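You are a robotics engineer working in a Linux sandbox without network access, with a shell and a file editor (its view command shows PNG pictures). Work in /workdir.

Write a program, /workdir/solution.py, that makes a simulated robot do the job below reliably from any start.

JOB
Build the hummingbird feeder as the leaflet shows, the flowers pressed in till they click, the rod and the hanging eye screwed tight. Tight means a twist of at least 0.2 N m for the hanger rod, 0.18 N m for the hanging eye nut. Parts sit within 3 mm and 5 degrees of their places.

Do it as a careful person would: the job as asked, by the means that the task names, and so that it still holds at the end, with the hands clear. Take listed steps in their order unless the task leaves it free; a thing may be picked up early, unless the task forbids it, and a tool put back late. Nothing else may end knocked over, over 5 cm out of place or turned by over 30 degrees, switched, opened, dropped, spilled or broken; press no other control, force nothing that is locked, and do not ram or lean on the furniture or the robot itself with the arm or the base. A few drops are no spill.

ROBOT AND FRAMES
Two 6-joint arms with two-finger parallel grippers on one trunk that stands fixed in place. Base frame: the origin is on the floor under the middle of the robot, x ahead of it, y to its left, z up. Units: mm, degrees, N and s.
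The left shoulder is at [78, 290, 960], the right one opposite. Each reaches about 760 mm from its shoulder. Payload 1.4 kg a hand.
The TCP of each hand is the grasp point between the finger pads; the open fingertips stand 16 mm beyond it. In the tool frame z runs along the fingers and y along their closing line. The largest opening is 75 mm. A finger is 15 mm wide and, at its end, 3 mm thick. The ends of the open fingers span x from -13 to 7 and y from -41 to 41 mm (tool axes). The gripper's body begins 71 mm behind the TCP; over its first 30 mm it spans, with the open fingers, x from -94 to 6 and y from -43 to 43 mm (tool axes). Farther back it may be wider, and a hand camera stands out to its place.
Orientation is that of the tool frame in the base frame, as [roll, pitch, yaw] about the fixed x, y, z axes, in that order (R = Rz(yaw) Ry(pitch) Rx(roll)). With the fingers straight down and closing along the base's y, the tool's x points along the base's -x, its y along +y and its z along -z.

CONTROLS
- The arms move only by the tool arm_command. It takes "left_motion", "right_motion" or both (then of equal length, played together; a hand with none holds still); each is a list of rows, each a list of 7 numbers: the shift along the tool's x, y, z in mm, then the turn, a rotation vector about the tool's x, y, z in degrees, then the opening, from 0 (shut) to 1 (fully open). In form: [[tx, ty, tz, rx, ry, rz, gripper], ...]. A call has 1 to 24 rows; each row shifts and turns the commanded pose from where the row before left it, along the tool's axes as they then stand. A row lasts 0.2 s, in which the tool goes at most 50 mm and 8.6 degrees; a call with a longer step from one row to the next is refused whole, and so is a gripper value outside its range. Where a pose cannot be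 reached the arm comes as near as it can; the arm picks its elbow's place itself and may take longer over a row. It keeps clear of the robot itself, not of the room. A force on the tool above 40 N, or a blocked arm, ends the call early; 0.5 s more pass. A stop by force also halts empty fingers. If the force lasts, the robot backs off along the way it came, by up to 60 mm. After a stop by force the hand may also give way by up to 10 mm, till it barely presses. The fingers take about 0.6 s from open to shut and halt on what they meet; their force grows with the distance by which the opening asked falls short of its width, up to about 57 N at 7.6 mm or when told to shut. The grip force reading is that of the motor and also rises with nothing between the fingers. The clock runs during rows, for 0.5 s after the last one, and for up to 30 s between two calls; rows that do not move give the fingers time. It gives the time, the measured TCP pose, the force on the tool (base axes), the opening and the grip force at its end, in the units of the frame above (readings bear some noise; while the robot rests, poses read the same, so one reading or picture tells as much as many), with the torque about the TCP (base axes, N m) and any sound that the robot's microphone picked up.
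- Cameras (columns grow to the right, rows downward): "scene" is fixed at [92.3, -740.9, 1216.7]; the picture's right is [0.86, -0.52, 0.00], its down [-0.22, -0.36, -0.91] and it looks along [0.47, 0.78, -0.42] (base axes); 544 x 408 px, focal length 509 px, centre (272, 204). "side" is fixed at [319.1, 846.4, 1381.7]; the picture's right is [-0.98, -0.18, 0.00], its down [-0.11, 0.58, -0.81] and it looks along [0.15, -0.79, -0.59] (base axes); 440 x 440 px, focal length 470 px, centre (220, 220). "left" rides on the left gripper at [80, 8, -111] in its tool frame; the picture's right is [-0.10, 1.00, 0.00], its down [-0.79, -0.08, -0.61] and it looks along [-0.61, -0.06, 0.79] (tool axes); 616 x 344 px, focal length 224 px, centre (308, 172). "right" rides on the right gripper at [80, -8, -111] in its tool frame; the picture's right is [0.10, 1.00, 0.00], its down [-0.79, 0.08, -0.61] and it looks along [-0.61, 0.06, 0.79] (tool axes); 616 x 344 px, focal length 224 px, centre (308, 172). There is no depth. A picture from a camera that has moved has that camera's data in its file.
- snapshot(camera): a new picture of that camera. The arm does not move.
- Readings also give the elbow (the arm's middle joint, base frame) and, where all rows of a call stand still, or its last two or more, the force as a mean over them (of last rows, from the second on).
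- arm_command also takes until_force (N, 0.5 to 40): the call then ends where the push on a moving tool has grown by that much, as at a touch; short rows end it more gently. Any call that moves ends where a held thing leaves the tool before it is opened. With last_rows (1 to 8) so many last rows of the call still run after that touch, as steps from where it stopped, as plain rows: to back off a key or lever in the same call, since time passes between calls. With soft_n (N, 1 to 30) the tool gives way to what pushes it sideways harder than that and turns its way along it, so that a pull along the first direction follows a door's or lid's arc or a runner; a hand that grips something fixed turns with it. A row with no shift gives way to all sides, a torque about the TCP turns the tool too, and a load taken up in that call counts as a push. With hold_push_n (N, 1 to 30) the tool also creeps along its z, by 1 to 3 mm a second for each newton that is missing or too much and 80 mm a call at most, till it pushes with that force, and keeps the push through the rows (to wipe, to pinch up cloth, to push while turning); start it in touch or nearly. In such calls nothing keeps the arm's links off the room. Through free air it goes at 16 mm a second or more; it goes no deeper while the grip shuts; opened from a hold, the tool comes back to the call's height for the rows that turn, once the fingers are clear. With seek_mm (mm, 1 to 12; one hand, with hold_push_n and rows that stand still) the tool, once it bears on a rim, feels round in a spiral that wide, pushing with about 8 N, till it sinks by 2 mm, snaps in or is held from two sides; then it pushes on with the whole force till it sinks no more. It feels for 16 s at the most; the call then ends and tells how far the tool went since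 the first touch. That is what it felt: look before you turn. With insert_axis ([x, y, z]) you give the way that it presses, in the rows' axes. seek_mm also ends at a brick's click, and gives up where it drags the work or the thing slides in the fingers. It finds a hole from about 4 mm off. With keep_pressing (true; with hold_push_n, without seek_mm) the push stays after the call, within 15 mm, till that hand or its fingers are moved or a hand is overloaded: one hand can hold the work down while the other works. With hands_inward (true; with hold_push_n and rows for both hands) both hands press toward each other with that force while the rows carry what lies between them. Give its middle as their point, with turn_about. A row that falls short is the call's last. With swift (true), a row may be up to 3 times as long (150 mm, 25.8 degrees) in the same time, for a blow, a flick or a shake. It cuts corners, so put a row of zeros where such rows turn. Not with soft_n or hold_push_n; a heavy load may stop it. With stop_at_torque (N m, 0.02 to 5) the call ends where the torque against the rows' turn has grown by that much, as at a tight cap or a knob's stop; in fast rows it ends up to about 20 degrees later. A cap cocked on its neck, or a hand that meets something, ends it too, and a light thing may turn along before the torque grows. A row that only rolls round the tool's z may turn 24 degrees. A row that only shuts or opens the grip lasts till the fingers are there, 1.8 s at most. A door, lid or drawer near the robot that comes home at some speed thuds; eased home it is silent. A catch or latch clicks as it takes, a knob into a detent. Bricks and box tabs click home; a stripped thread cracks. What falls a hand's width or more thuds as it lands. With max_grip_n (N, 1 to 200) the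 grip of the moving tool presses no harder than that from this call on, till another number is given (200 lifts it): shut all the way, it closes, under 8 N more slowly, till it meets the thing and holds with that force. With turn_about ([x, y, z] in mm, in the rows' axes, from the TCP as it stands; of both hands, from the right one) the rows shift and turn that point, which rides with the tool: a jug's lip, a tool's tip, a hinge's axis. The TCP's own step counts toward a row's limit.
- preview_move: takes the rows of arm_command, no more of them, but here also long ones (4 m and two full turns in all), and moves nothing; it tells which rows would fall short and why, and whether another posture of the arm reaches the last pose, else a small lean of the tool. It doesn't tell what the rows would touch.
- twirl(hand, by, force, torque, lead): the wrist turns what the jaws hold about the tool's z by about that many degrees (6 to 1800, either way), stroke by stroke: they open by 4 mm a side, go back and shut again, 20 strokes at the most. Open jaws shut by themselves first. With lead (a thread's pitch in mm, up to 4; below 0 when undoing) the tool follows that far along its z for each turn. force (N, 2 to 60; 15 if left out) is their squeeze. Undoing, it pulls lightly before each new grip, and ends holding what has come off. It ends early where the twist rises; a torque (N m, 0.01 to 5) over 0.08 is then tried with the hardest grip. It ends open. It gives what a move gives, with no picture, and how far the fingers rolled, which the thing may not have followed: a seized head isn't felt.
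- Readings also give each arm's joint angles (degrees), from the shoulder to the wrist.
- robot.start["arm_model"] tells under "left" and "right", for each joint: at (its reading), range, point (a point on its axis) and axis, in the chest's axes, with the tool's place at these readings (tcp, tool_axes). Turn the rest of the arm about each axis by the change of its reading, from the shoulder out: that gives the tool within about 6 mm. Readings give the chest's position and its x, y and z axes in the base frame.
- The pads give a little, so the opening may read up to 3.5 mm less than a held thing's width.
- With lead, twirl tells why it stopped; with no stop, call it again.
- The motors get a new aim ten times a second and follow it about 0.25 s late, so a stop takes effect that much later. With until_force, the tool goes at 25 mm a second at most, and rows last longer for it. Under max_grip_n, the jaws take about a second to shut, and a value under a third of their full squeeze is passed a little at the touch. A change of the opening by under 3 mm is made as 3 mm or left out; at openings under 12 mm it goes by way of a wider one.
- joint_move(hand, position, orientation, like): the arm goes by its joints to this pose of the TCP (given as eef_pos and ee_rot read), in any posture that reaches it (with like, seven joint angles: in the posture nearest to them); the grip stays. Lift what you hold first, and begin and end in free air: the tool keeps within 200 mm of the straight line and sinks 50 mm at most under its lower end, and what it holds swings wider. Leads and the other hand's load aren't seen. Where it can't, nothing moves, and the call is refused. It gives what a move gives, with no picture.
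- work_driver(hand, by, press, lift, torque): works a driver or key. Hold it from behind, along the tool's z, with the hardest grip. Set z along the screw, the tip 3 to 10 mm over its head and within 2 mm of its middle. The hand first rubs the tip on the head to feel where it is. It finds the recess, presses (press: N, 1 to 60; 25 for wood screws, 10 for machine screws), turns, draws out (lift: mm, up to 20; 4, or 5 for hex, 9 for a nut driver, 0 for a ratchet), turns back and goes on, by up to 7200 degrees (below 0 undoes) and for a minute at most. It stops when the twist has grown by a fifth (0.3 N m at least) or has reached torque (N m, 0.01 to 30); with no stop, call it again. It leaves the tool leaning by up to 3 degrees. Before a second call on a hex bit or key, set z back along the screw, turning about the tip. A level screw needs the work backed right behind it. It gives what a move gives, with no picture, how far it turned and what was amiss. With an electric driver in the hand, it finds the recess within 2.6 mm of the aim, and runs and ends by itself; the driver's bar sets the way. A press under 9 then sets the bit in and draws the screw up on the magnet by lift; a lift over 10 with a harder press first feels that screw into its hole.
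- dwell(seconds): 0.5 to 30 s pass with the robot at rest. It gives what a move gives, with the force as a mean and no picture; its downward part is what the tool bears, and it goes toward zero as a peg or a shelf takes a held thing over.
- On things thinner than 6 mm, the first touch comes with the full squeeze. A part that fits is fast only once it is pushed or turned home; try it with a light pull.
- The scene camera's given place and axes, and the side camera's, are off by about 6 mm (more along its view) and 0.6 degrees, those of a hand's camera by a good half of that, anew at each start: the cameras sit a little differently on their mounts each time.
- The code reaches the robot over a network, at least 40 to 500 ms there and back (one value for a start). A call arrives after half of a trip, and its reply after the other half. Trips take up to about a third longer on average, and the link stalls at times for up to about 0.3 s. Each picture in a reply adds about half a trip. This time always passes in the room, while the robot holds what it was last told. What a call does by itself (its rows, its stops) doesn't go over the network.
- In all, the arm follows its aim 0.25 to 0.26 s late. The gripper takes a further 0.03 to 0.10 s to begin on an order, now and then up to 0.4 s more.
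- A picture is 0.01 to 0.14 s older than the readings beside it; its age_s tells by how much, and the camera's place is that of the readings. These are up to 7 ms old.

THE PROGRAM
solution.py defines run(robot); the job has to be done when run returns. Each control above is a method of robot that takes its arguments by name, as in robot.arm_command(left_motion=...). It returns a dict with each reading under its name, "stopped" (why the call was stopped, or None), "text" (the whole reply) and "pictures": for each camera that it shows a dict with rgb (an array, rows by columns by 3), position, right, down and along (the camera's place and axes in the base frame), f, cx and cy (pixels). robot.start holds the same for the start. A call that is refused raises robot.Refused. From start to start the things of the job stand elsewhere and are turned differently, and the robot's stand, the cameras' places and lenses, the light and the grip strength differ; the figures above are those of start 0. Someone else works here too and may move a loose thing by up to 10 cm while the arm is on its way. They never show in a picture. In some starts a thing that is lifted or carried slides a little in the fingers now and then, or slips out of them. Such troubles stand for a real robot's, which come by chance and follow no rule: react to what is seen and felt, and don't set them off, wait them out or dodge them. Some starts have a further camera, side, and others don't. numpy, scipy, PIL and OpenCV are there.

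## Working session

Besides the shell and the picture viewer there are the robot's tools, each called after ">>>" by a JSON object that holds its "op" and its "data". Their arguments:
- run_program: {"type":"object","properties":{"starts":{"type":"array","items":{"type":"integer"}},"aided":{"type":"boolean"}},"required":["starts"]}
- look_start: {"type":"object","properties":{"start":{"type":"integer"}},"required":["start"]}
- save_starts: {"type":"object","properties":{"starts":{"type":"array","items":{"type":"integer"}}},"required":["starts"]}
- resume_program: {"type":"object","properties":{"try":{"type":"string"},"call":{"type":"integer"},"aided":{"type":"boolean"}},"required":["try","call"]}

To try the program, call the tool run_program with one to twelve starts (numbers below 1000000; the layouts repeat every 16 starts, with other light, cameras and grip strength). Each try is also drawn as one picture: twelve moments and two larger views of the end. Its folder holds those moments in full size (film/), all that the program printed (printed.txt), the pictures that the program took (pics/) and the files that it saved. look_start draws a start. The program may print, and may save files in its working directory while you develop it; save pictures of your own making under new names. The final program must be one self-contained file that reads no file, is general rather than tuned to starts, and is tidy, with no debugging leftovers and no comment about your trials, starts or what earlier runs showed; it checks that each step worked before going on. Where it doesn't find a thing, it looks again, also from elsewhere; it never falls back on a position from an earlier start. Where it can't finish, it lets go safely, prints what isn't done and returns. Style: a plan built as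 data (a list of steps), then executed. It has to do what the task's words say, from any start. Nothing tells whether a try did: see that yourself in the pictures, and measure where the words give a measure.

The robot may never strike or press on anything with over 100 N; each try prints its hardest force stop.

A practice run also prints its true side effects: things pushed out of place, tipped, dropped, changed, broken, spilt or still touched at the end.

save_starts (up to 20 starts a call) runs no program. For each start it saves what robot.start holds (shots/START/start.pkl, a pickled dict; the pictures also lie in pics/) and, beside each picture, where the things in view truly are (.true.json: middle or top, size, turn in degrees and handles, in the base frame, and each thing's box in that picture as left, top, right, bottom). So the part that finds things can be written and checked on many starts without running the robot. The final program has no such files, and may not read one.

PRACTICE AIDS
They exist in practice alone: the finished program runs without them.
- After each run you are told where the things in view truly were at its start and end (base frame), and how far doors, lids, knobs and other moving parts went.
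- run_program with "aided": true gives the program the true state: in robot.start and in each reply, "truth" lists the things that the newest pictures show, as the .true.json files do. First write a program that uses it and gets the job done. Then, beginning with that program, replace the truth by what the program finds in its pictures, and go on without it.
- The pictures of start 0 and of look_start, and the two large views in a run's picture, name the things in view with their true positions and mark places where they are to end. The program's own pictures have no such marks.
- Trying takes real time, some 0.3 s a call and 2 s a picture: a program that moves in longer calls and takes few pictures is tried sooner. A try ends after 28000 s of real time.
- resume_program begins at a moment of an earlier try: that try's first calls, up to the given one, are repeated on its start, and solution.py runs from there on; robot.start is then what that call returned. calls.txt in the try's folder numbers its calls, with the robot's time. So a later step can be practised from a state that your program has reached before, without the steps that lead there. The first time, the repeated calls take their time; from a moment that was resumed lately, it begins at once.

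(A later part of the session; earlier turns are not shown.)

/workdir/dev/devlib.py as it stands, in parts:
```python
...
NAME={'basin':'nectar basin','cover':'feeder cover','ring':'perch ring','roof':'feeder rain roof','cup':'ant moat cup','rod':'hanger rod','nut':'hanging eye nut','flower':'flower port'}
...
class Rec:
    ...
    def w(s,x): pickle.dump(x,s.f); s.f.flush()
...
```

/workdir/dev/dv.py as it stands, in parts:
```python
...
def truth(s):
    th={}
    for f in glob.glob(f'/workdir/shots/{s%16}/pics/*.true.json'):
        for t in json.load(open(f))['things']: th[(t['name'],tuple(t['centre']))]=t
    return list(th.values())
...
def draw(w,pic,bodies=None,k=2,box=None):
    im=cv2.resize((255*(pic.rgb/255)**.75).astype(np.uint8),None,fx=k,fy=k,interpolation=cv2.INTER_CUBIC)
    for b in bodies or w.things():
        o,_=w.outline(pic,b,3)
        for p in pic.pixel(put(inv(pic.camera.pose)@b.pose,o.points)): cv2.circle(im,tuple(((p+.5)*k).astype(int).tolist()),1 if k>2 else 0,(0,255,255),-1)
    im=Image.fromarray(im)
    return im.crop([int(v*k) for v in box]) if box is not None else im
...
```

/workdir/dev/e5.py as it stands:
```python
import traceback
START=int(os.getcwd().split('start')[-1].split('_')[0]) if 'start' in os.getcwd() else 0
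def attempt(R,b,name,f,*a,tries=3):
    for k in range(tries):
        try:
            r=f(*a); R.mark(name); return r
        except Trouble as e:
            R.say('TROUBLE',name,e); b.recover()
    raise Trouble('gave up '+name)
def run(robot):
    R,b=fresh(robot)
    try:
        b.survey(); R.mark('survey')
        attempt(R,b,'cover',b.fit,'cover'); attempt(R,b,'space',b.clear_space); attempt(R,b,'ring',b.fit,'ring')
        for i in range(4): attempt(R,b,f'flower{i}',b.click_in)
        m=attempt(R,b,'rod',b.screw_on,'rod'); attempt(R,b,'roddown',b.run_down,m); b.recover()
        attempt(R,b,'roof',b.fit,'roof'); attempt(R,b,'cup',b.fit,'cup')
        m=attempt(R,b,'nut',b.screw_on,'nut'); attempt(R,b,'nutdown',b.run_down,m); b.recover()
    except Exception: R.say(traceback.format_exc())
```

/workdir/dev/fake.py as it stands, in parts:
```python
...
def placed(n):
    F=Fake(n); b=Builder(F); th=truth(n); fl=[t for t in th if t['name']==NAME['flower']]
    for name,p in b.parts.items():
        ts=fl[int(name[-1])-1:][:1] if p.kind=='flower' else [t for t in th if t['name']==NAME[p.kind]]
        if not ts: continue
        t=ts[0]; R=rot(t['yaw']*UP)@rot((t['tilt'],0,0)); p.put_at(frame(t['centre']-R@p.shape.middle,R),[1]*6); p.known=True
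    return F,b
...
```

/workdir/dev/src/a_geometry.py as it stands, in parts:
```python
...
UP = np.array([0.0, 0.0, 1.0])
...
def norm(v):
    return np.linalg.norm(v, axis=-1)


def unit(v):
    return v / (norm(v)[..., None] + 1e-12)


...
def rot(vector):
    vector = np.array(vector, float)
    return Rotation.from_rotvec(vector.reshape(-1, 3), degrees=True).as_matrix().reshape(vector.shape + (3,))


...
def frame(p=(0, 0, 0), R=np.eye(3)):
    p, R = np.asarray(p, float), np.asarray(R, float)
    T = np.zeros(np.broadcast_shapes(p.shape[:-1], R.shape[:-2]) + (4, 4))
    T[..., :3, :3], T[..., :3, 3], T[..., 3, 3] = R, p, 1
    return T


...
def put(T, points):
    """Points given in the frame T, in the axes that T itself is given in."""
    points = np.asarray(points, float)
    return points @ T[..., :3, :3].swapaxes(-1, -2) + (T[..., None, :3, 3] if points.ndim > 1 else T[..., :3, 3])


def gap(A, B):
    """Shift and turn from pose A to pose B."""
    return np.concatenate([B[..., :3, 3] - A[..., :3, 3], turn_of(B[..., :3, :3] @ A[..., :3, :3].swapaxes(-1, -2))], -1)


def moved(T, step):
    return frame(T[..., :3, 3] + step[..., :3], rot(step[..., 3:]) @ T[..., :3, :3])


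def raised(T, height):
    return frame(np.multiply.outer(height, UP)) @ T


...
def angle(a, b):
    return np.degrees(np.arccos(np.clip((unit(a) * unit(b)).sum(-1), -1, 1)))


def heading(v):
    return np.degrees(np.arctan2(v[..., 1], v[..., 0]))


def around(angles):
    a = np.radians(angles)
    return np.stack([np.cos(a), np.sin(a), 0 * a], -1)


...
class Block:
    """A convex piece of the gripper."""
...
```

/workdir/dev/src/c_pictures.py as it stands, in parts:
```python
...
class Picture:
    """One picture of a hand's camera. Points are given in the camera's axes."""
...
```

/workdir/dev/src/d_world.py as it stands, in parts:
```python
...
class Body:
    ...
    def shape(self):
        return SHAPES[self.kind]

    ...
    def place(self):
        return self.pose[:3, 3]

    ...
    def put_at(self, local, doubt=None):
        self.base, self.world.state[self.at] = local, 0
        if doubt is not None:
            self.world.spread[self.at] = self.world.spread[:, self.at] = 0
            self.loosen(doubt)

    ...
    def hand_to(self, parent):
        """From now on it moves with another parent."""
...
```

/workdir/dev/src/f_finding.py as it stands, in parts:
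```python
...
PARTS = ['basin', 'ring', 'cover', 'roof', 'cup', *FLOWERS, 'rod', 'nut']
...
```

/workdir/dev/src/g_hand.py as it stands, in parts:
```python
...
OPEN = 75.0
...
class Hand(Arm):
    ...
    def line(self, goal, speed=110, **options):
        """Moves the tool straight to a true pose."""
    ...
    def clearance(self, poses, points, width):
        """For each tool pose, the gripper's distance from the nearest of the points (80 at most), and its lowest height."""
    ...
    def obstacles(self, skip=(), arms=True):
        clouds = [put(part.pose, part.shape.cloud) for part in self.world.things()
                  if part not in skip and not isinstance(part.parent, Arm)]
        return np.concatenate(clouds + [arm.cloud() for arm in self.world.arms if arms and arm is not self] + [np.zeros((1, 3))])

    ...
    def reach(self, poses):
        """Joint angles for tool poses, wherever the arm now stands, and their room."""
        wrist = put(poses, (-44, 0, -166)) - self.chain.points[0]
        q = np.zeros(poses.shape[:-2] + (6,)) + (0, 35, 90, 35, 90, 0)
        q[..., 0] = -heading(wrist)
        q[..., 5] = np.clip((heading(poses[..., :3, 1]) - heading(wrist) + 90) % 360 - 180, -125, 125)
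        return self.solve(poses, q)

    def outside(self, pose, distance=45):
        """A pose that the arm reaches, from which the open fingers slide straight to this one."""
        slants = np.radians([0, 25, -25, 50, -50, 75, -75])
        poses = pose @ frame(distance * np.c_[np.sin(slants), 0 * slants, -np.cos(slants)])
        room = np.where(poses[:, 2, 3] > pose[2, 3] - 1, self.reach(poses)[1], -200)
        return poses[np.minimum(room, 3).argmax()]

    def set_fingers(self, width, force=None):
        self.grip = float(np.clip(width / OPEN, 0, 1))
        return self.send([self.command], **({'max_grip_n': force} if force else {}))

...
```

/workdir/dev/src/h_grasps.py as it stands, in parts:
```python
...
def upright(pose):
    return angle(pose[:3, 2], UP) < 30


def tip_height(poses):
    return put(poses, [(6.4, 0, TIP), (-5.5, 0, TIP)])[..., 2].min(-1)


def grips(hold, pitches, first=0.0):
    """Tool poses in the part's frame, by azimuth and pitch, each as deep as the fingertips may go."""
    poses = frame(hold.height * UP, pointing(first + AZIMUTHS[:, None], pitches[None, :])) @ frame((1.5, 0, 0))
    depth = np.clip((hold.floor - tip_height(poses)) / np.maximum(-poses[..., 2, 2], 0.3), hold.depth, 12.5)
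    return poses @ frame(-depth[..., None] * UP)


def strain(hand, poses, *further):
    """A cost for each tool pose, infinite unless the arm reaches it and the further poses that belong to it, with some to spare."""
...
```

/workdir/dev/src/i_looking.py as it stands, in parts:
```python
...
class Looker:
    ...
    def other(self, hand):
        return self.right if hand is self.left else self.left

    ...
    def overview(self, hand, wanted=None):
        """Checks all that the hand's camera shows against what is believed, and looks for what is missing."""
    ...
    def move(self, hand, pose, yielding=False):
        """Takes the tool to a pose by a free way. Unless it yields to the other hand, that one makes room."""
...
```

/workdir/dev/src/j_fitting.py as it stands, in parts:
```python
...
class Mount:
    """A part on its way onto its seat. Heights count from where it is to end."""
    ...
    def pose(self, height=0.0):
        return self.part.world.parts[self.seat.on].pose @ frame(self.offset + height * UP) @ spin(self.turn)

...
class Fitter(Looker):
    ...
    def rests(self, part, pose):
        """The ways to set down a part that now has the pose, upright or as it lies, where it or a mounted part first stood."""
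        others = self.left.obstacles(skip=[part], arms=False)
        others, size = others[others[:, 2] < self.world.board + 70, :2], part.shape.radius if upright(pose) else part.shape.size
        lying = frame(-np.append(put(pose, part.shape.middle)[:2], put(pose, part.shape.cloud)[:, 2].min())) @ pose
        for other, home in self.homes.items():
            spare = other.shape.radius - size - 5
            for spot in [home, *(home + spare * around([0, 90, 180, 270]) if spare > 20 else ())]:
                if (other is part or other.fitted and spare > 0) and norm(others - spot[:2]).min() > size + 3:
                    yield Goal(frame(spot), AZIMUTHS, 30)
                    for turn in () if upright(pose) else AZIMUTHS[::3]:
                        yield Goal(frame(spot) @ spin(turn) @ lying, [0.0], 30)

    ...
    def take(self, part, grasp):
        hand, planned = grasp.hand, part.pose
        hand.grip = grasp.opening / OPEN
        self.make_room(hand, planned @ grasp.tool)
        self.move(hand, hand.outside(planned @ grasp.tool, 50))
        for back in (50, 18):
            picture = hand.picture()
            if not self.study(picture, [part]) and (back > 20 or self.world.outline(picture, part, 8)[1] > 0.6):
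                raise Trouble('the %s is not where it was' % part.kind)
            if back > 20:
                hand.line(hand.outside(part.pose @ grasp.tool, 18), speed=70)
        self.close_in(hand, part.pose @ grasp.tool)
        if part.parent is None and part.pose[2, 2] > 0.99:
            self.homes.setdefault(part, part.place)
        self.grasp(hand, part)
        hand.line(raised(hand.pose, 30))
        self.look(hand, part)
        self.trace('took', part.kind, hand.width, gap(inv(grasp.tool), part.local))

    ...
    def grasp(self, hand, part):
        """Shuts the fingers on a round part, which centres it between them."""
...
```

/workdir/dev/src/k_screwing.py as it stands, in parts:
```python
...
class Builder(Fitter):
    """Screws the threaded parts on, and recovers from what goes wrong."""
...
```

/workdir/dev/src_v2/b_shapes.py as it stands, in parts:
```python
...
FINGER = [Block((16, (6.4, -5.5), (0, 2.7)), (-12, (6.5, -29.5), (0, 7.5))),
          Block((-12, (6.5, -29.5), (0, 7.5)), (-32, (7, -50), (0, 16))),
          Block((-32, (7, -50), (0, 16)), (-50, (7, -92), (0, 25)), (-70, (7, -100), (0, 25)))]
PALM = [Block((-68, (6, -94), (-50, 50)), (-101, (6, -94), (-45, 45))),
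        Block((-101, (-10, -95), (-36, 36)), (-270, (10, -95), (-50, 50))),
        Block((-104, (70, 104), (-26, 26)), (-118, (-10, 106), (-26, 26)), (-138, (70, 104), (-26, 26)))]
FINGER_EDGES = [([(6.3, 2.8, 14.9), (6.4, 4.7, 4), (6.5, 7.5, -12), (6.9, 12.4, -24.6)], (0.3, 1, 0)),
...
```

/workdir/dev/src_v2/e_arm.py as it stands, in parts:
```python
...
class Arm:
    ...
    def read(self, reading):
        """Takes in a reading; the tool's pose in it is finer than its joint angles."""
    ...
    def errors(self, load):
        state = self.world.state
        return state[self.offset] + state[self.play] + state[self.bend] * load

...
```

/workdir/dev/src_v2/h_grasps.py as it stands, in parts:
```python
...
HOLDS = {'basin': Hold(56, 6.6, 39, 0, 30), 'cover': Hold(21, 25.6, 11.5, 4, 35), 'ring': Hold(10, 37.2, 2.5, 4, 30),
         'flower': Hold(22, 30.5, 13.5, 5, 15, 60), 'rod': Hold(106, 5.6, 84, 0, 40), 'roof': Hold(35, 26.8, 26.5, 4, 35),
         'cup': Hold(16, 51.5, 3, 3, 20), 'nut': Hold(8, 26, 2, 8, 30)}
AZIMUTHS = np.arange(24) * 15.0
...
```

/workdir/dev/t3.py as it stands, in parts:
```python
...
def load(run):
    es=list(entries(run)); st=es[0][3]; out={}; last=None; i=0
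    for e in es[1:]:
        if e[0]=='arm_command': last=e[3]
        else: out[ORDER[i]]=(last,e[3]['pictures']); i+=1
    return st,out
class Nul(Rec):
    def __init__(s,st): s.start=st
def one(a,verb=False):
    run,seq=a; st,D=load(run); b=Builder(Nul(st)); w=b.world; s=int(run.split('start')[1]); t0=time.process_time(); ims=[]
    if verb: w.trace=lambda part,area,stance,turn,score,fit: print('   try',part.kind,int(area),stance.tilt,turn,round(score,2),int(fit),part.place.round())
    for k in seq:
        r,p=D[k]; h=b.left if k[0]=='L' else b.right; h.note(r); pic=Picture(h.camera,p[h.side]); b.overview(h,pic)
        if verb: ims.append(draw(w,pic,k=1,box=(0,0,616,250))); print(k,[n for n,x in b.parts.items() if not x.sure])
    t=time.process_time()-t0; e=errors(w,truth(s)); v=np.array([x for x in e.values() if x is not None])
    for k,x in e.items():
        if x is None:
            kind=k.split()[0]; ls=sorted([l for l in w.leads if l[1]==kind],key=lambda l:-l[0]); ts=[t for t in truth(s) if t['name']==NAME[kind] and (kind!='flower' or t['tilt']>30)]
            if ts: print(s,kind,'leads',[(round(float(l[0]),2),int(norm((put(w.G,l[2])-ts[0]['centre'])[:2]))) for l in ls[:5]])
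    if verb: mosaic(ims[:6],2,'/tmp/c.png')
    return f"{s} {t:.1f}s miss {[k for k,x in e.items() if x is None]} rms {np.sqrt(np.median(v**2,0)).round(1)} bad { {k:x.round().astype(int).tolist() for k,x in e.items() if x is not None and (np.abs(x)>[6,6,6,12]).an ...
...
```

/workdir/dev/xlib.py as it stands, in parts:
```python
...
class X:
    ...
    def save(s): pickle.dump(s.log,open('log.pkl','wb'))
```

```bash
cd /workdir/dev; time KEYS='TROUBLE,relay,stroke ,fetch nut,fetch cup,fetch roof,fetch rod,pull,spare -' python3 fake.py e5.py 1 2 3 4 5 6 7 8 9 10 11 12 13 14 15 2>&1 | grep -v "spare -[0-4]\.\|spare -0" | sed 's/np.float64//g; s/ before.*//; s/^\[[0-9 ]*\] *//' | cut -c1-130 | awk '{printf "%s; ", $0} /^==/{print ""}'
```

```text
fetch rod [465.0, -166.0, 743.9] ('left', (3.9), 45); pull 90.0; stroke left 0.0 97.5 -127.5; move left [437.2, 222.5, 936.8] 0.0 spare -15.33; TROUBLE roddown there is no free way for the left arm; stroke left 0.0 97.5 -127.5; move left [437.2, 222.5, 936.8] 0.0 spare -15.33; TROUBLE roddown there is no free way for the left armhe left arm; Traceback (most recent call last):;   File "<string>", line 6, in attempt;   File "/workdir/dev/src/k_screwing.py", line 116, in run_down;     self.move(hand, hand.outside(poses[0]));     ~~~~~~~~~^^^^^^^^^^^^^^^^^^^^^^^^^^^^^^;   File "/workdir/dev/src/i_looking.py", line 150, in move;     raise Trouble('there is no free way for the %s arm' % hand.side); core.Trouble: there is no free way for the left arm; ; During handling of the above exception, another exception occurred:; ; Traceback (most recent call last):;   File "<string>", line 16, in run;   File "<string>", line 8, in attempt;   File "/workdir/dev/src/k_screwing.py", line 149, in recover;     hand.line(hand.outside(hand.pose));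     ~~~~~~~~~^^^^^^^^^^^^^^^^^^^^^^^^^;   File "/workdir/dev/src/g_hand.py", line 119, in line;     raise Trouble('the %s arm does not reach' % self.side); core.Trouble: the left arm does not reach; ; ; == 1 306s cpu 20; 
fetch rod [517.0, -209.0, 743.9] None; relay rod right 0.37 1.65 [493.5, -58.0, 744.2] True; fetch rod [489.6, -59.7, 741.4] ('left', (1.6), 30); pull 90.0; stroke left 7.5 97.5 -127.5; move left [477.0, 189.2, 936.2] 7.5 spare -9.37; fetch roof [621.0, 432.0, 744.4] ('left', (2.6), 30); fetch cup [406.0, 5.0, 744.2] ('left', (0.4), 15); fetch nut [401.4, -233.3, 756.0] None; relay nut left 4.38 8.8 [407.6, 500.3, 757.0] False; move left [407.0, 498.3, 878.1] 10.0 spare -5.55; fetch nut [403.3, 499.1, 754.1] ('left', (8.9), 58); pull 67.5; stroke left 7.5 75.0 -105.0; == 2 805s cpu 49; 
TROUBLE flower0 no hand gets the flower to its seat; TROUBLE flower0 no hand gets the flower to its seat; TROUBLE flower0 no hand gets the flower to its seat.1] tilt 0.02 cobacobariri; dipped -5.71 aside 1.93 tilt 1.21; lower -3.1 0.19; released 0.8 0.0 0.0 0.0 True; CHECKPOINT ring; . move right [250.0, -380.0, 990.0] 0.0 spare 2.0; . move left [603.5, 34.0, 883.0] 35.0 spare 55.0; fetch flower [675.0, 1.0, 744.5] None; TROUBLE flower0 no hand gets the flower to its seat; . move left [603.5, 34.0, 883.0] 35.0 spare 55.0; fetch flower [675.0, 1.0, 744.5] None; TROUBLE flower0 no hand gets the flower to its seat; . move left [603.5, 34.0, 883.0] 35.0 spare 55.0; fetch flower [675.0, 1.0, 744.5] None; TROUBLE flower0 no hand gets the flower to its seat; Traceback (most recent call last):;   File "<string>", line 15, in run;   File "<string>", line 9, in attempt; core.Trouble: gave up flower0; ; ; == 3 108s cpu 7; 
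fetch rod [508.0, -220.0, 743.9] ('right', (5.6), 53); pull 67.5; stroke left 7.5 97.5 -127.5; move left [479.0, 162.2, 936.2] 7.5 spare -6.42; fetch roof [660.0, 364.0, 744.4] ('left', (3.6), 38); fetch cup [620.0, 45.0, 744.2] ('left', (2.8), 38); fetch nut [522.4, -284.1, 747.0] ('right', (11.5), 88); pull 67.5; stroke left 15.0 60.0 -97.5; move right [250.0, -380.0, 990.0] 0.0 spare -20.32; TROUBLE nutdown there is no free way for the right arm; stroke left 15.0 60.0 -97.5; == 4 772s cpu 50; 
relay flower left 0.64 0.11 [360.0, 541.5, 744.1] True; fetch rod [458.0, -170.0, 743.9] ('left', (3.9), 45); pull 90.0; stroke left 7.5 97.5 -127.5; move left [429.0, 212.2, 936.2] 7.5 spare -14.13; TROUBLE roddown there is no free way for the left arm; stroke left 7.5 97.5 -127.5; move left [429.0, 212.2, 936.2] 7.5 spare -14.13; TROUBLE roddown there is no free way for the left armhe left arm; Traceback (most recent call last):;   File "<string>", line 6, in attempt;   File "/workdir/dev/src/k_screwing.py", line 116, in run_down;     self.move(hand, hand.outside(poses[0]));     ~~~~~~~~~^^^^^^^^^^^^^^^^^^^^^^^^^^^^^^;   File "/workdir/dev/src/i_looking.py", line 150, in move;     raise Trouble('there is no free way for the %s arm' % hand.side); core.Trouble: there is no free way for the left arm; ; During handling of the above exception, another exception occurred:; ; Traceback (most recent call last):;   File "<string>", line 16, in run;   File "<string>", line 8, in attempt;   File "/workdir/dev/src/k_screwing.py", line 149, in recover;     hand.line(hand.outside(hand.pose));     ~~~~~~~~~^^^^^^^^^^^^^^^^^^^^^^^^^;   File "/workdir/dev/src/g_hand.py", line 119, in line;     raise Trouble('the %s arm does not reach' % self.side); core.Trouble: the left arm does not reach; ;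 ; == 5 335s cpu 24; 
fetch rod [515.0, -310.0, 743.9] ('right', (5.6), 53); pull 67.5; stroke left 37.5 37.5 -90.0; fetch roof [718.0, 303.0, 744.4] ('left', (4.8), 45); fetch cup [390.0, 11.0, 744.2] ('left', (2.6), 38); fetch nut [422.2, -88.6, 756.0] ('right', (10.3), 80); pull 60.0; stroke left 45.0 30.0 -82.5; == 6 850s cpu 25; 
relay cup left 5.37 0.37 [412.0, 393.8, 744.1] True; TROUBLE flower2 no hand gets the flower to its seat; TROUBLE flower2 no hand gets the flower to its seat; TROUBLE flower2 no hand gets the flower to its seatess 36 [0, 0, 0] 806.21 ; press 40 [0, 0, 0] 806.21 ; released 0.8 1.0 0.0 0.0 True; CHECKPOINT flower1; . move right [250.0, -380.0, 990.0] 0.0 spare 2.0; . move left [459.3, 157.5, 870.5] 10.0 spare 55.0; fetch flower [458.4, 161.6, 746.4] None; TROUBLE flower2 no hand gets the flower to its seat; . move left [459.3, 157.5, 870.5] 10.0 spare 55.0; fetch flower [458.4, 161.6, 746.4] None; TROUBLE flower2 no hand gets the flower to its seat; . move left [459.3, 157.5, 870.5] 10.0 spare 55.0; fetch flower [458.4, 161.6, 746.4] None; TROUBLE flower2 no hand gets the flower to its seat; Traceback (most recent call last):;   File "<string>", line 15, in run;   File "<string>", line 9, in attempt; core.Trouble: gave up flower2; ; ; == 7 226s cpu 65; 
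fetch rod [508.0, -220.0, 743.9] ('right', (5.6), 53); pull 67.5; stroke left 7.5 97.5 -127.5; move left [479.0, 162.2, 936.2] 7.5 spare -6.55; fetch roof [679.0, 353.0, 744.4] ('left', (3.6), 38); fetch cup [413.0, 60.0, 744.2] ('left', (2.6), 15); fetch nut [431.8, -275.6, 747.0] None; TROUBLE nut no hand gets the nut to its seat; fetch nut [431.8, -275.6, 747.0] None; TROUBLE nut no hand gets the nut to its seat; fetch nut [431.8, -275.6, 747.0] None; TROUBLE nut no hand gets the nut to its seatcorobarirocorobacucu; dipped -5.49 aside 0.49 tilt 1.58; lower 17.39 0.61; lower 1.97 0.62; lower -2.42 0.62; released 0.8 0.0 0.0 0.0 True; CHECKPOINT cup; . move right [432.3, -271.9, 869.8] 10.0 spare 55.0; fetch nut [431.8, -275.6, 747.0] None; TROUBLE nut no hand gets the nut to its seat; . move right [432.3, -271.9, 869.8] 10.0 spare 55.0; fetch nut [431.8, -275.6, 747.0] None; TROUBLE nut no hand gets the nut to its seat; . move right [432.3, -271.9, 869.8] 10.0 spare 55.0; fetch nut [431.8, -275.6, 747.0] None; TROUBLE nut no hand gets the nut to its seat; Traceback (most recent call last):;   File "<string>", line 18, in run;   File "<string>", line 9, in attempt; core.Trouble: gave up nut; ; ; == 8 565s cpu 43; 
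fetch rod [516.0, -316.0, 743.9] ('right', (2.7), 38); pull 67.5; stroke left 7.5 82.5 -142.5; fetch roof [706.0, 252.0, 744.4] ('left', (4.8), 45); fetch cup [452.0, -29.0, 744.2] ('right', (4.4), 45); fetch nut [581.1, -356.4, 756.0] None; TROUBLE nut no hand gets the nut to its seat; fetch nut [581.1, -356.4, 756.0] None; TROUBLE nut no hand gets the nut to its seat; fetch nut [581.1, -356.4, 756.0] None; TROUBLE nut no hand gets the nut to its seatnd gets the nut to its seat; Traceback (most recent call last):;   File "<string>", line 6, in attempt;   File "/workdir/dev/src/k_screwing.py", line 130, in screw_on;     hand, _ = self.fetch(part, [mount]);               ~~~~~~~~~~^^^^^^^^^^^^^^^;   File "/workdir/dev/src/j_fitting.py", line 116, in fetch;     raise Trouble('no hand gets the %s to its seat' % part.kind); core.Trouble: no hand gets the nut to its seat; ; During handling of the above exception, another exception occurred:; ; Traceback (most recent call last):;   File "<string>", line 18, in run;   File "<string>", line 8, in attempt;   File "/workdir/dev/src/k_screwing.py", line 149, in recover;     hand.line(hand.outside(hand.pose));     ~~~~~~~~~^^^^^^^^^^^^^^^^^^^^^^^^^;   File "/workdir/dev/src/g_hand.py", line 119, in line;     raise Trouble('the %s arm does not reach' % self.side); core.Trouble: the left arm does not reach; ; ; == 9 549s cpu 36; 
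relay cup left 1.67 0.1 [451.0, 528.0, 744.1] True; fetch rod [511.0, -175.0, 743.9] ('left', (5.3), 53); pull 82.5; stroke left 0.0 97.5 -127.5; move left [479.2, 213.5, 936.8] 0.0 spare -11.69; fetch roof [659.0, 358.0, 744.4] ('left', (2.6), 30); fetch cup [447.3, 525.5, 741.1] ('left', (0.4), 15); fetch nut [569.0, -237.5, 747.0] None; relay nut right 1.9 8.02 [461.1, 24.7, 757.2] False; fetch nut [458.1, 22.2, 754.1] ('left', (8.0), 58); pull 82.5; stroke left 7.5 82.5 -105.0; == 10 814s cpu 37; 
fetch rod [511.0, -244.0, 743.9] None; relay rod right 0.89 2.64 [536.5, -55.0, 744.2] True; fetch rod [533.0, -56.5, 741.3] ('left', (2.6), 38); pull 97.5; stroke left 7.5 97.5 -127.5; move left [492.0, 172.2, 936.2] 7.5 spare -6.39; fetch roof [611.0, 397.0, 744.4] ('left', (1.8), 23); fetch cup [433.0, -67.0, 744.2] ('left', (0.8), 15); fetch nut [399.1, -240.7, 756.0] None; TROUBLE nut no hand gets the nut to its seat; fetch nut [399.1, -240.7, 756.0] None; TROUBLE nut no hand gets the nut to its seat; fetch nut [399.1, -240.7, 756.0] None; TROUBLE nut no hand gets the nut to its seatrocorobarirocorobacucu; dipped -5.51 aside 0.29 tilt 1.41; lower 17.34 0.62; lower 1.99 0.65; lower -2.0 0.7; released 0.8 0.0 0.0 0.0 True; CHECKPOINT cup; . move right [400.7, -237.4, 878.9] 10.0 spare 55.0; fetch nut [399.1, -240.7, 756.0] None; TROUBLE nut no hand gets the nut to its seat; . move right [400.7, -237.4, 878.9] 10.0 spare 55.0; fetch nut [399.1, -240.7, 756.0] None; TROUBLE nut no hand gets the nut to its seat; . move right [400.7, -237.4, 878.9] 10.0 spare 55.0; fetch nut [399.1, -240.7, 756.0] None; TROUBLE nut no hand gets the nut to its seat; Traceback (most recent call last):;   File "<string>", line 18, in run;   File "<string>", line 9, in attempt; core.Trouble: gave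 up nut; ; ; == 11 595s cpu 40; 
relay nut left 1.09 5.56 [415.8, 460.8, 757.0] False; fetch rod [496.0, -211.0, 743.9] ('left', (5.3), 53); pull 82.5; stroke left 7.5 97.5 -127.5; move left [475.0, 171.2, 936.2] 7.5 spare -8.52; fetch roof [721.4, 424.2, 743.5] ('left', (5.0), 45); fetch cup [620.0, 33.0, 744.2] ('left', (2.8), 38); fetch nut [411.4, 459.1, 754.0] ('left', (8.3), 65); pull 60.0; stroke left 7.5 67.5 -105.0; == 12 806s cpu 32; 
TROUBLE flower0 no hand gets the flower to its seat; TROUBLE flower0 no hand gets the flower to its seat; TROUBLE flower0 no hand gets the flower to its seatlt 0.02 cobacobariri; dipped -5.35 aside 1.88 tilt 1.11; lower -2.53 0.23; released 0.8 0.0 0.0 0.0 True; CHECKPOINT ring; . move right [250.0, -380.0, 990.0] 0.0 spare 2.0; . move left [589.1, 89.7, 858.0] 35.0 spare 40.13; fetch flower [634.0, 75.0, 744.5] None; TROUBLE flower0 no hand gets the flower to its seat; . move left [589.1, 89.7, 858.0] 35.0 spare 55.0; fetch flower [634.0, 75.0, 744.5] None; TROUBLE flower0 no hand gets the flower to its seat; . move left [589.1, 89.7, 858.0] 35.0 spare 55.0; fetch flower [634.0, 75.0, 744.5] None; TROUBLE flower0 no hand gets the flower to its seat; Traceback (most recent call last):;   File "<string>", line 15, in run;   File "<string>", line 9, in attempt; core.Trouble: gave up flower0; ; ; == 13 110s cpu 12; 
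relay cup left 5.09 0.88 [448.0, 284.2, 744.1] True; fetch rod [508.0, -370.0, 743.9] ('right', (0.9), 23); pull 90.0; stroke left 30.0 37.5 -112.5; fetch roof [694.0, 240.0, 744.4] ('left', (4.8), 45); fetch cup [442.0, 284.5, 740.9] ('left', (1.6), 30); fetch nut [449.7, -431.5, 747.0] None; relay nut right 3.03 9.64 [467.3, -266.6, 757.2] False; fetch nut [462.5, -266.2, 754.3] ('right', (9.6), 73); pull 52.5; stroke left 45.0 30.0 -105.0; == 14 857s cpu 39; 
fetch rod [518.0, -183.0, 743.9] ('left', (5.3), 53); pull 75.0; stroke left 7.5 105.0 -120.0; fetch roof [681.0, 466.0, 744.4] ('left', (4.8), 45); fetch cup [500.0, 91.0, 744.2] ('left', (1.1), 23); fetch nut [371.0, -87.8, 750.3] ('left', (13.1), 88); pull 67.5; stroke left 30.0 67.5 -82.5; == 15 772s cpu 46; 
real	4m33.563s
user	8m24.706s
sys	0m22.854s
```

```bash
cd /workdir/dev; python3 - <<'E'
def edit(p,*pairs):
    p='/workdir/dev/src/'+p; s=open(p).read()
    for x in pairs:
        if len(x)==2:
            assert x[0] in s,x[0]; s=s.replace(*x)
        else:
            i=s.index(x[0]); j=s.index(x[1],i) if x[1] else len(s); s=s[:i]+x[2]+s[j:]
    open(p,'w').write(s)
import inspect
open('/workdir/dev/ed.py','w').write('''def edit(p,*pairs):
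    p='/workdir/dev/'+(p if '/' in p else 'src/'+p); s=open(p).read()
    for x in pairs:
        if len(x)==2:
            assert x[0] in s,x[0]; s=s.replace(*x)
        else:
            i=s.index(x[0]); j=s.index(x[1],i) if x[1] else len(s); s=s[:i]+x[2]+s[j:]
    open(p,'w').write(s)
''')
edit('b_shapes.py',("Block((-104, (70, 104), (-26, 26)), (-118, (-10, 106), (-26, 26)), (-138, (70, 104), (-26, 26)))","Block((-103, (70, 91), (-22, 22)), (-122, (-10, 105), (-22, 22)), (-138, (70, 87), (-22, 22)))"))
edit('g_hand.py',("    def outside(","    def set_fingers(",'''    def outside(self, pose, least=45):
        """A pose clear of all things, which the arm reaches, and from which the open fingers slide straight to this one."""
        slant, far, lean = np.reshape(np.meshgrid([0, 25, -25, 50, -50, 75, -75, 100, -100], [least, 70, 100], [0, 12, 24]), (3, -1))
        outward = unit(np.cross(pose[:3, 3] - self.chain.points[0], UP))
        steps = np.c_[far[:, None] * around(slant)[:, [1, 0]] @ (pose[:3, [0, 2]] * (1, -1)).T, np.outer(lean, outward)]
        effort, points, best = 0.05 * far + 0.1 * lean + 0.03 * np.abs(slant), self.obstacles(), (-np.inf, pose)
        reached = self.reach(moved(pose, steps))[1] > 2
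        for i in np.argsort(effort):
            if reached[i] and 14 - effort[i] > best[0]:
                poses = moved(pose, np.outer(np.linspace(0, 1, 9), steps[i]))
                near, low = self.clearance(poses, points, self.grip * OPEN)
                if near.min() > min(near[0], 4) - 1.5 and low.min() > min(low[0] - 1, self.world.board + 25):
                    shut = min(self.clearance(poses[-1:], points, width)[0][0] for width in (0, 25, 50))
                    best = max(best, (min(shut, 14) - effort[i], poses[-1]), key=lambda way: way[0])
        return best[1]

    def withdraw(self):
        if self.clearance(self.pose[None], self.obstacles(arms=False), 0)[0][0] < 14 or self.pose[2, 3] < self.world.board + 50:
            self.line(self.outside(self.pose))

'''))
edit('j_fitting.py',("        self.move(hand, hand.outside(planned @ grasp.tool, 50))\n","        outside = hand.outside(planned @ grasp.tool, 50)\n        self.move(hand, outside)\n"),
("hand.line(hand.outside(part.pose @ grasp.tool, 18), speed=70)","way = gap(planned @ grasp.tool, outside)\n                hand.line(moved(part.pose @ grasp.tool, way * 18 / max(18, norm(way[:3]))), speed=70)"),
("        hand.line(hand.outside(hand.pose))\n","        hand.withdraw()\n"),
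("""        for other, home in self.homes.items():
            spare = other.shape.radius - size - 5
            for spot in [home, *(home + spare * around([0, 90, 180, 270]) if spare > 20 else ())]:
                if (other is part or other.fitted and spare > 0) and norm(others - spot[:2]).min() > size + 3:
                    yield Goal(frame(spot), AZIMUTHS, 30)
""","""        for other, home in {part: pose[:3, 3] - lying[:3, 3], **self.homes}.items():
            spare = other.shape.radius - size - 5
            for spot in [home, *(home + spare * around([0, 90, 180, 270]) if spare > 20 else ())]:
                if (other is part or other.fitted) and norm(others - spot[:2]).min() > size + 3:
                    if spare > 0 or other.kind == part.kind:
                        yield Goal(frame(spot), AZIMUTHS, 30)
"""))
edit('k_screwing.py',("            hand.line(hand.outside(hand.pose))\n","            hand.withdraw()\n"))
E
cat > /tmp/a.py <<'E'
from fake import *
def info(n,pick,fitted):
    F,b=placed(n)
    for h in b.hands: h.robot=Rec.__new__(Rec)
    for k in fitted:
        p=b.parts[k]; m=Mount(p); b.homes[p]=p.place; P=m.pose(); p.put_at(P); p.hand_to(b.basin); p.fitted=True
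    p=min((p for p in b.parts.values() if p.known),key=lambda p:norm(p.place[:2]-pick))
    others=b.left.obstacles(skip=[p],arms=False); hold=HOLDS[p.kind]; pose=p.pose; floor=put(pose,p.shape.cloud)[:,2].min()
    print(n,p.kind,p.place,'axis',pose[:3,2])
    pitches = np.arange(-30, 56, 7.5) if upright(pose) else np.arange(-100, 101, 7.5)
    tools = grips(hold, pitches, 0 if upright(pose) else heading(pose[2, :3]))
    tools = tools @ frame(-np.clip(floor + 3 - tip_height(pose @ tools), 0, 10)[..., None] * UP); T=pose@tools
    for h in b.hands:
        room=h.reach(T)[1]; c=strain(h,T,raised(T,35))
        for i,j in zip(*np.nonzero((room>0)&(np.abs(T[...,2,1])<.45)&(T[...,2,2]<0))):
            near,low=h.clearance(T[i,j]@frame(np.outer((0,-15,-35),UP)),others,hold.width+11)
            palm=min(put(T[i,j], block.corners)[:, 2].min() for block in PALM + FINGER[2:]) - 744
            if near.min()>-3 and palm>0 and (upright(pose) or AZIMUTHS[i]%180==0): print('  ',h.side,AZIMUTHS[i],pitches[j],'lean %.0f room %.0f cost %.1f near %.0f low %.0f palm %.0f'%(angle(T[i,j][:3,2],-UP),room[i,j],c[i,j],near.min(),low[0]-floor,palm))
info(3,(675,1),['cover']); info(13,(634,75),['cover']); info(7,(449,158),['cover'])
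E
python3 - < /tmp/a.py
```

```text
3 flower [675.    1.  744.5] axis [0. 0. 1.]
   left 315.0 52.5 lean 53 room 22 cost inf near 4 low 14 palm 19
   left 330.0 52.5 lean 53 room 43 cost 2.4 near -1 low 14 palm 19
   left 345.0 45.0 lean 45 room 17 cost inf near 0 low 14 palm 38
   right 30.0 52.5 lean 53 room 45 cost 2.3 near 31 low 14 palm 19
   right 45.0 52.5 lean 53 room 45 cost 2.3 near 35 low 14 palm 19
   right 60.0 52.5 lean 53 room 38 cost inf near 4 low 14 palm 19
13 flower [634.   75.  744.5] axis [0. 0. 1.]
   left 240.0 45.0 lean 45 room 12 cost inf near 21 low 14 palm 38
   left 240.0 52.5 lean 53 room 39 cost inf near 7 low 14 palm 19
   left 255.0 37.5 lean 38 room 33 cost inf near 18 low 14 palm 52
   left 255.0 45.0 lean 45 room 51 cost 2.1 near 14 low 14 palm 38
   left 255.0 52.5 lean 53 room 52 cost 2.9 near 10 low 14 palm 19
   left 270.0 37.5 lean 38 room 49 cost 1.3 near 17 low 14 palm 52
   left 270.0 45.0 lean 45 room 56 cost 1.9 near 10 low 14 palm 38
   left 270.0 52.5 lean 53 room 59 cost 2.5 near 6 low 14 palm 19
   left 285.0 30.0 lean 30 room 28 cost inf near 26 low 14 palm 55
   left 285.0 37.5 lean 38 room 53 cost 1.2 near 17 low 14 palm 52
   left 285.0 45.0 lean 45 room 59 cost 1.7 near 0 low 14 palm 38
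   left 300.0 30.0 lean 30 room 29 cost inf near 7 low 14 palm 55
   left 300.0 37.5 lean 38 room 53 cost 1.2 near -0 low 14 palm 52
   left 315.0 30.0 lean 30 room 17 cost inf near 6 low 14 palm 55
   left 330.0 37.5 lean 38 room 39 cost inf near 8 low 14 palm 52
   left 330.0 45.0 lean 45 room 53 cost 2.0 near 0 low 14 palm 38
   left 345.0 45.0 lean 45 room 34 cost inf near 0 low 14 palm 38
   right 0.0 52.5 lean 53 room 44 cost 2.3 near 4 low 14 palm 19
7 flower [458.39 161.6  746.42] axis [-0.82 -0.31  0.48]
```

```bash
cd /workdir/dev; sed -i 's/h.note(r); pic=Picture(h.camera,p\[h.side\]); b.overview(h,pic)/h.read(r); pic=Picture(h.camera,p[h.side]); h.picture=lambda:pic; b.overview(h)/; /w.trace=lambda/d' t3.py; sed -i 's/^class Nul(Rec):/class Nul(Rec):\n    truth=None\n    def say(s,*a): pass/' t3.py; cat > /tmp/a.py <<'E'
from t3 import *
for run in ('010_start103','011_start119'):
    st,D=load(run); b=Builder(Nul(st)); w=b.world
    for k in 'L0 L2 L3 L1 R0 R1 R3'.split():
        r,p=D[k]; h=b.left if k[0]=='L' else b.right; h.read(r); pic=Picture(h.camera,p[h.side]); h.picture=lambda:pic; b.overview(h)
        if k=='L2': keep=draw(w,pic,k=2)
    for n,p in b.parts.items(): print(n,p.known,p.place,p.pose[:3,2])
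keep.save('/tmp/c.png')
E
python3 - < /tmp/a.py
```

```text
basin True [472.25  68.93 741.74] [-0.01 -0.    1.  ]
ring True [ 466.09 -182.47  741.03] [ 0. -0.  1.]
cover True [407.74 356.27 741.41] [0. 0. 1.]
roof True [669.47 268.14 741.6 ] [ 0. -0.  1.]
cup True [583.76  12.8  741.35] [ 0. -0.  1.]
flower 1 True [376.42 127.98 741.86] [ 0. -0.  1.]
flower 2 True [584.86  71.9  742.11] [ 0. -0.  1.]
flower 3 True [479.86 -37.3  741.72] [0. 0. 1.]
flower 4 True [443.04 168.13 744.38] [-0.08 -0.86  0.51]
rod True [ 508.36 -322.68  741.62] [0. 0. 1.]
nut False [0. 0. 0.] [0. 0. 1.]
basin True [472.64  69.7  742.3 ] [-0. -0.  1.]
ring True [ 468.03 -182.23  742.13] [-0.  0.  1.]
cover True [406.91 354.96 742.46] [0. 0. 1.]
roof True [667.79 268.57 742.62] [0. 0. 1.]
cup True [584.34  13.56 742.5 ] [0. 0. 1.]
flower 1 True [376.73 127.59 743.04] [ 0. -0.  1.]
flower 2 True [480.9  -36.8  742.63] [ 0. -0.  1.]
flower 3 True [585.41  72.6  742.68] [0. 0. 1.]
flower 4 True [437.59 165.22 743.27] [ 0.2  -0.84  0.51]
rod True [ 510.95 -322.07  742.58] [-0.  0.  1.]
nut False [0. 0. 0.] [0. 0. 1.]
```

View /tmp/c.png

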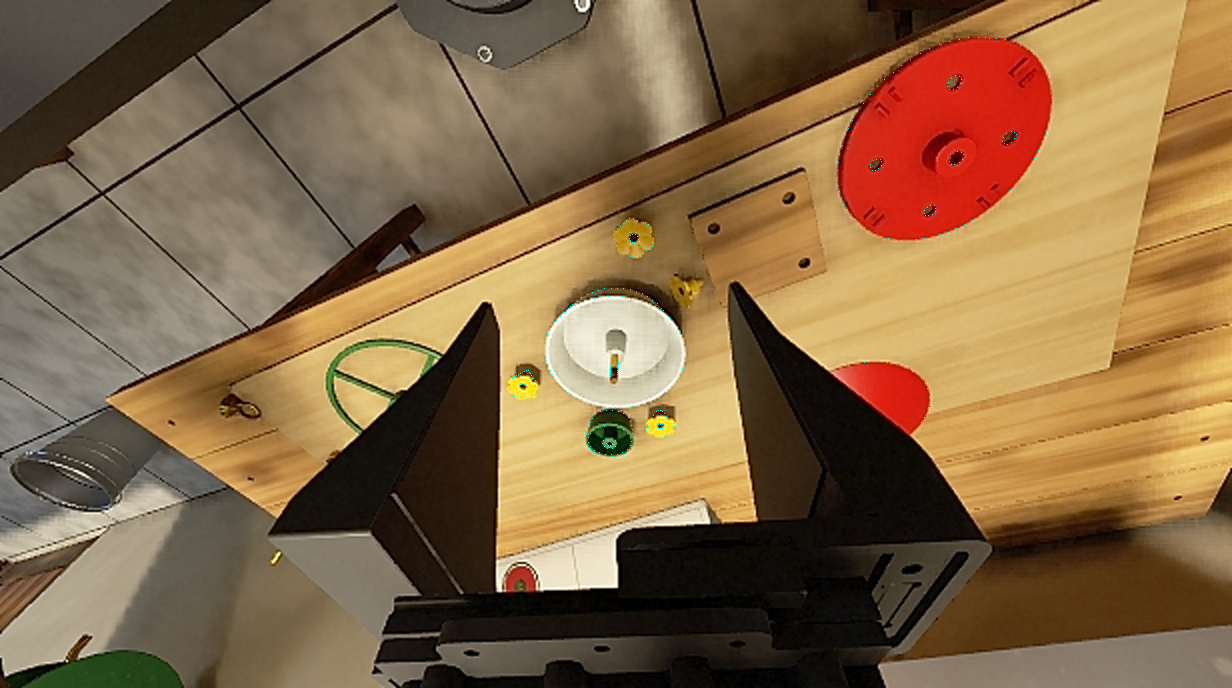

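```bash
cd /workdir/dev; cat > /tmp/a.py <<'E'
from t3 import *
def f(run):
    st,D=load(run); b=Builder(Nul(st)); w=b.world; s=int(run.split('start')[1])
    for k in 'L0 L1 R0 R1 L3 R3 L2 R2 L4 R4'.split():
        r,p=D[k]; h=b.left if k[0]=='L' else b.right; h.read(r); pic=Picture(h.camera,p[h.side]); h.picture=lambda:pic; b.overview(h)
    e=errors(w,truth(s))
    return s%16,{n:w.G@p.pose for n,p in b.parts.items() if p.known and e.get(n) is not None and norm(e[n][:3])<12}
out={}
for s,d in Pool(2).imap(f,sorted(os.path.basename(p) for p in glob.glob('/workdir/runs/01[01]_*'))):
    if len(d)>len(out.get(s,{})): out[s]=d
pickle.dump(out,open('layouts.pkl','wb'))
for s in sorted(out):
    d=out[s]; t=[t for t in truth(s) if t['name']==NAME['nut']][0]
    print(s,[n for n in PARTS if n not in d],'nut',d['nut'][:3,2] if 'nut' in d else None,(rot(t['yaw']*UP)@rot((t['tilt'],0,0)))[:,2],[(P[:3,3].round(),P[:3,2]) for n,P in d.items() if n!='nut' and P[2,2]<.98])
E
time python3 - < /tmp/a.py
```

```text
0 ['nut'] nut None [ 0.99 -0.14  0.  ] []
1 [] nut [-0.94  0.33 -0.05] [-0.96  0.29  0.  ] []
2 [] nut [-0.17  0.98 -0.02] [-0.17  0.98  0.  ] []
3 ['nut'] nut None [0.83 0.56 0.  ] [(array([364., 172., 737.]), array([-0.83,  0.26,  0.5 ]))]
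4 ['nut'] nut None [0.69 0.72 0.  ] []
5 ['nut'] nut None [0.33 0.95 0.  ] [(array([316.,  81., 744.]), array([-0.35,  0.01,  0.94]))]
6 ['nut'] nut None [ 0.96 -0.28  0.  ] [(array([496., 252., 752.]), array([-0.73,  0.36,  0.58]))]
7 ['nut'] nut None [0.75 0.66 0.  ] [(array([452., 169., 749.]), array([-0.2 , -0.81,  0.54]))]
8 ['nut'] nut None [-0.96 -0.28  0.  ] []
9 ['nut'] nut None [0.45 0.89 0.  ] []
10 ['nut'] nut None [-0.05  1.    0.  ] []
11 [] nut [-0.12 -0.99 -0.09] [-0.16 -0.99  0.  ] []
12 ['nut'] nut None [-0.19  0.98  0.  ] []
13 ['nut'] nut None [-0.02 -1.    0.  ] []
14 ['nut'] nut None [-0.03  1.    0.  ] []
15 ['nut'] nut None [-0.87 -0.32 -0.37] []
real	2m22.449s
user	4m41.095s
sys	0m1.531s
```

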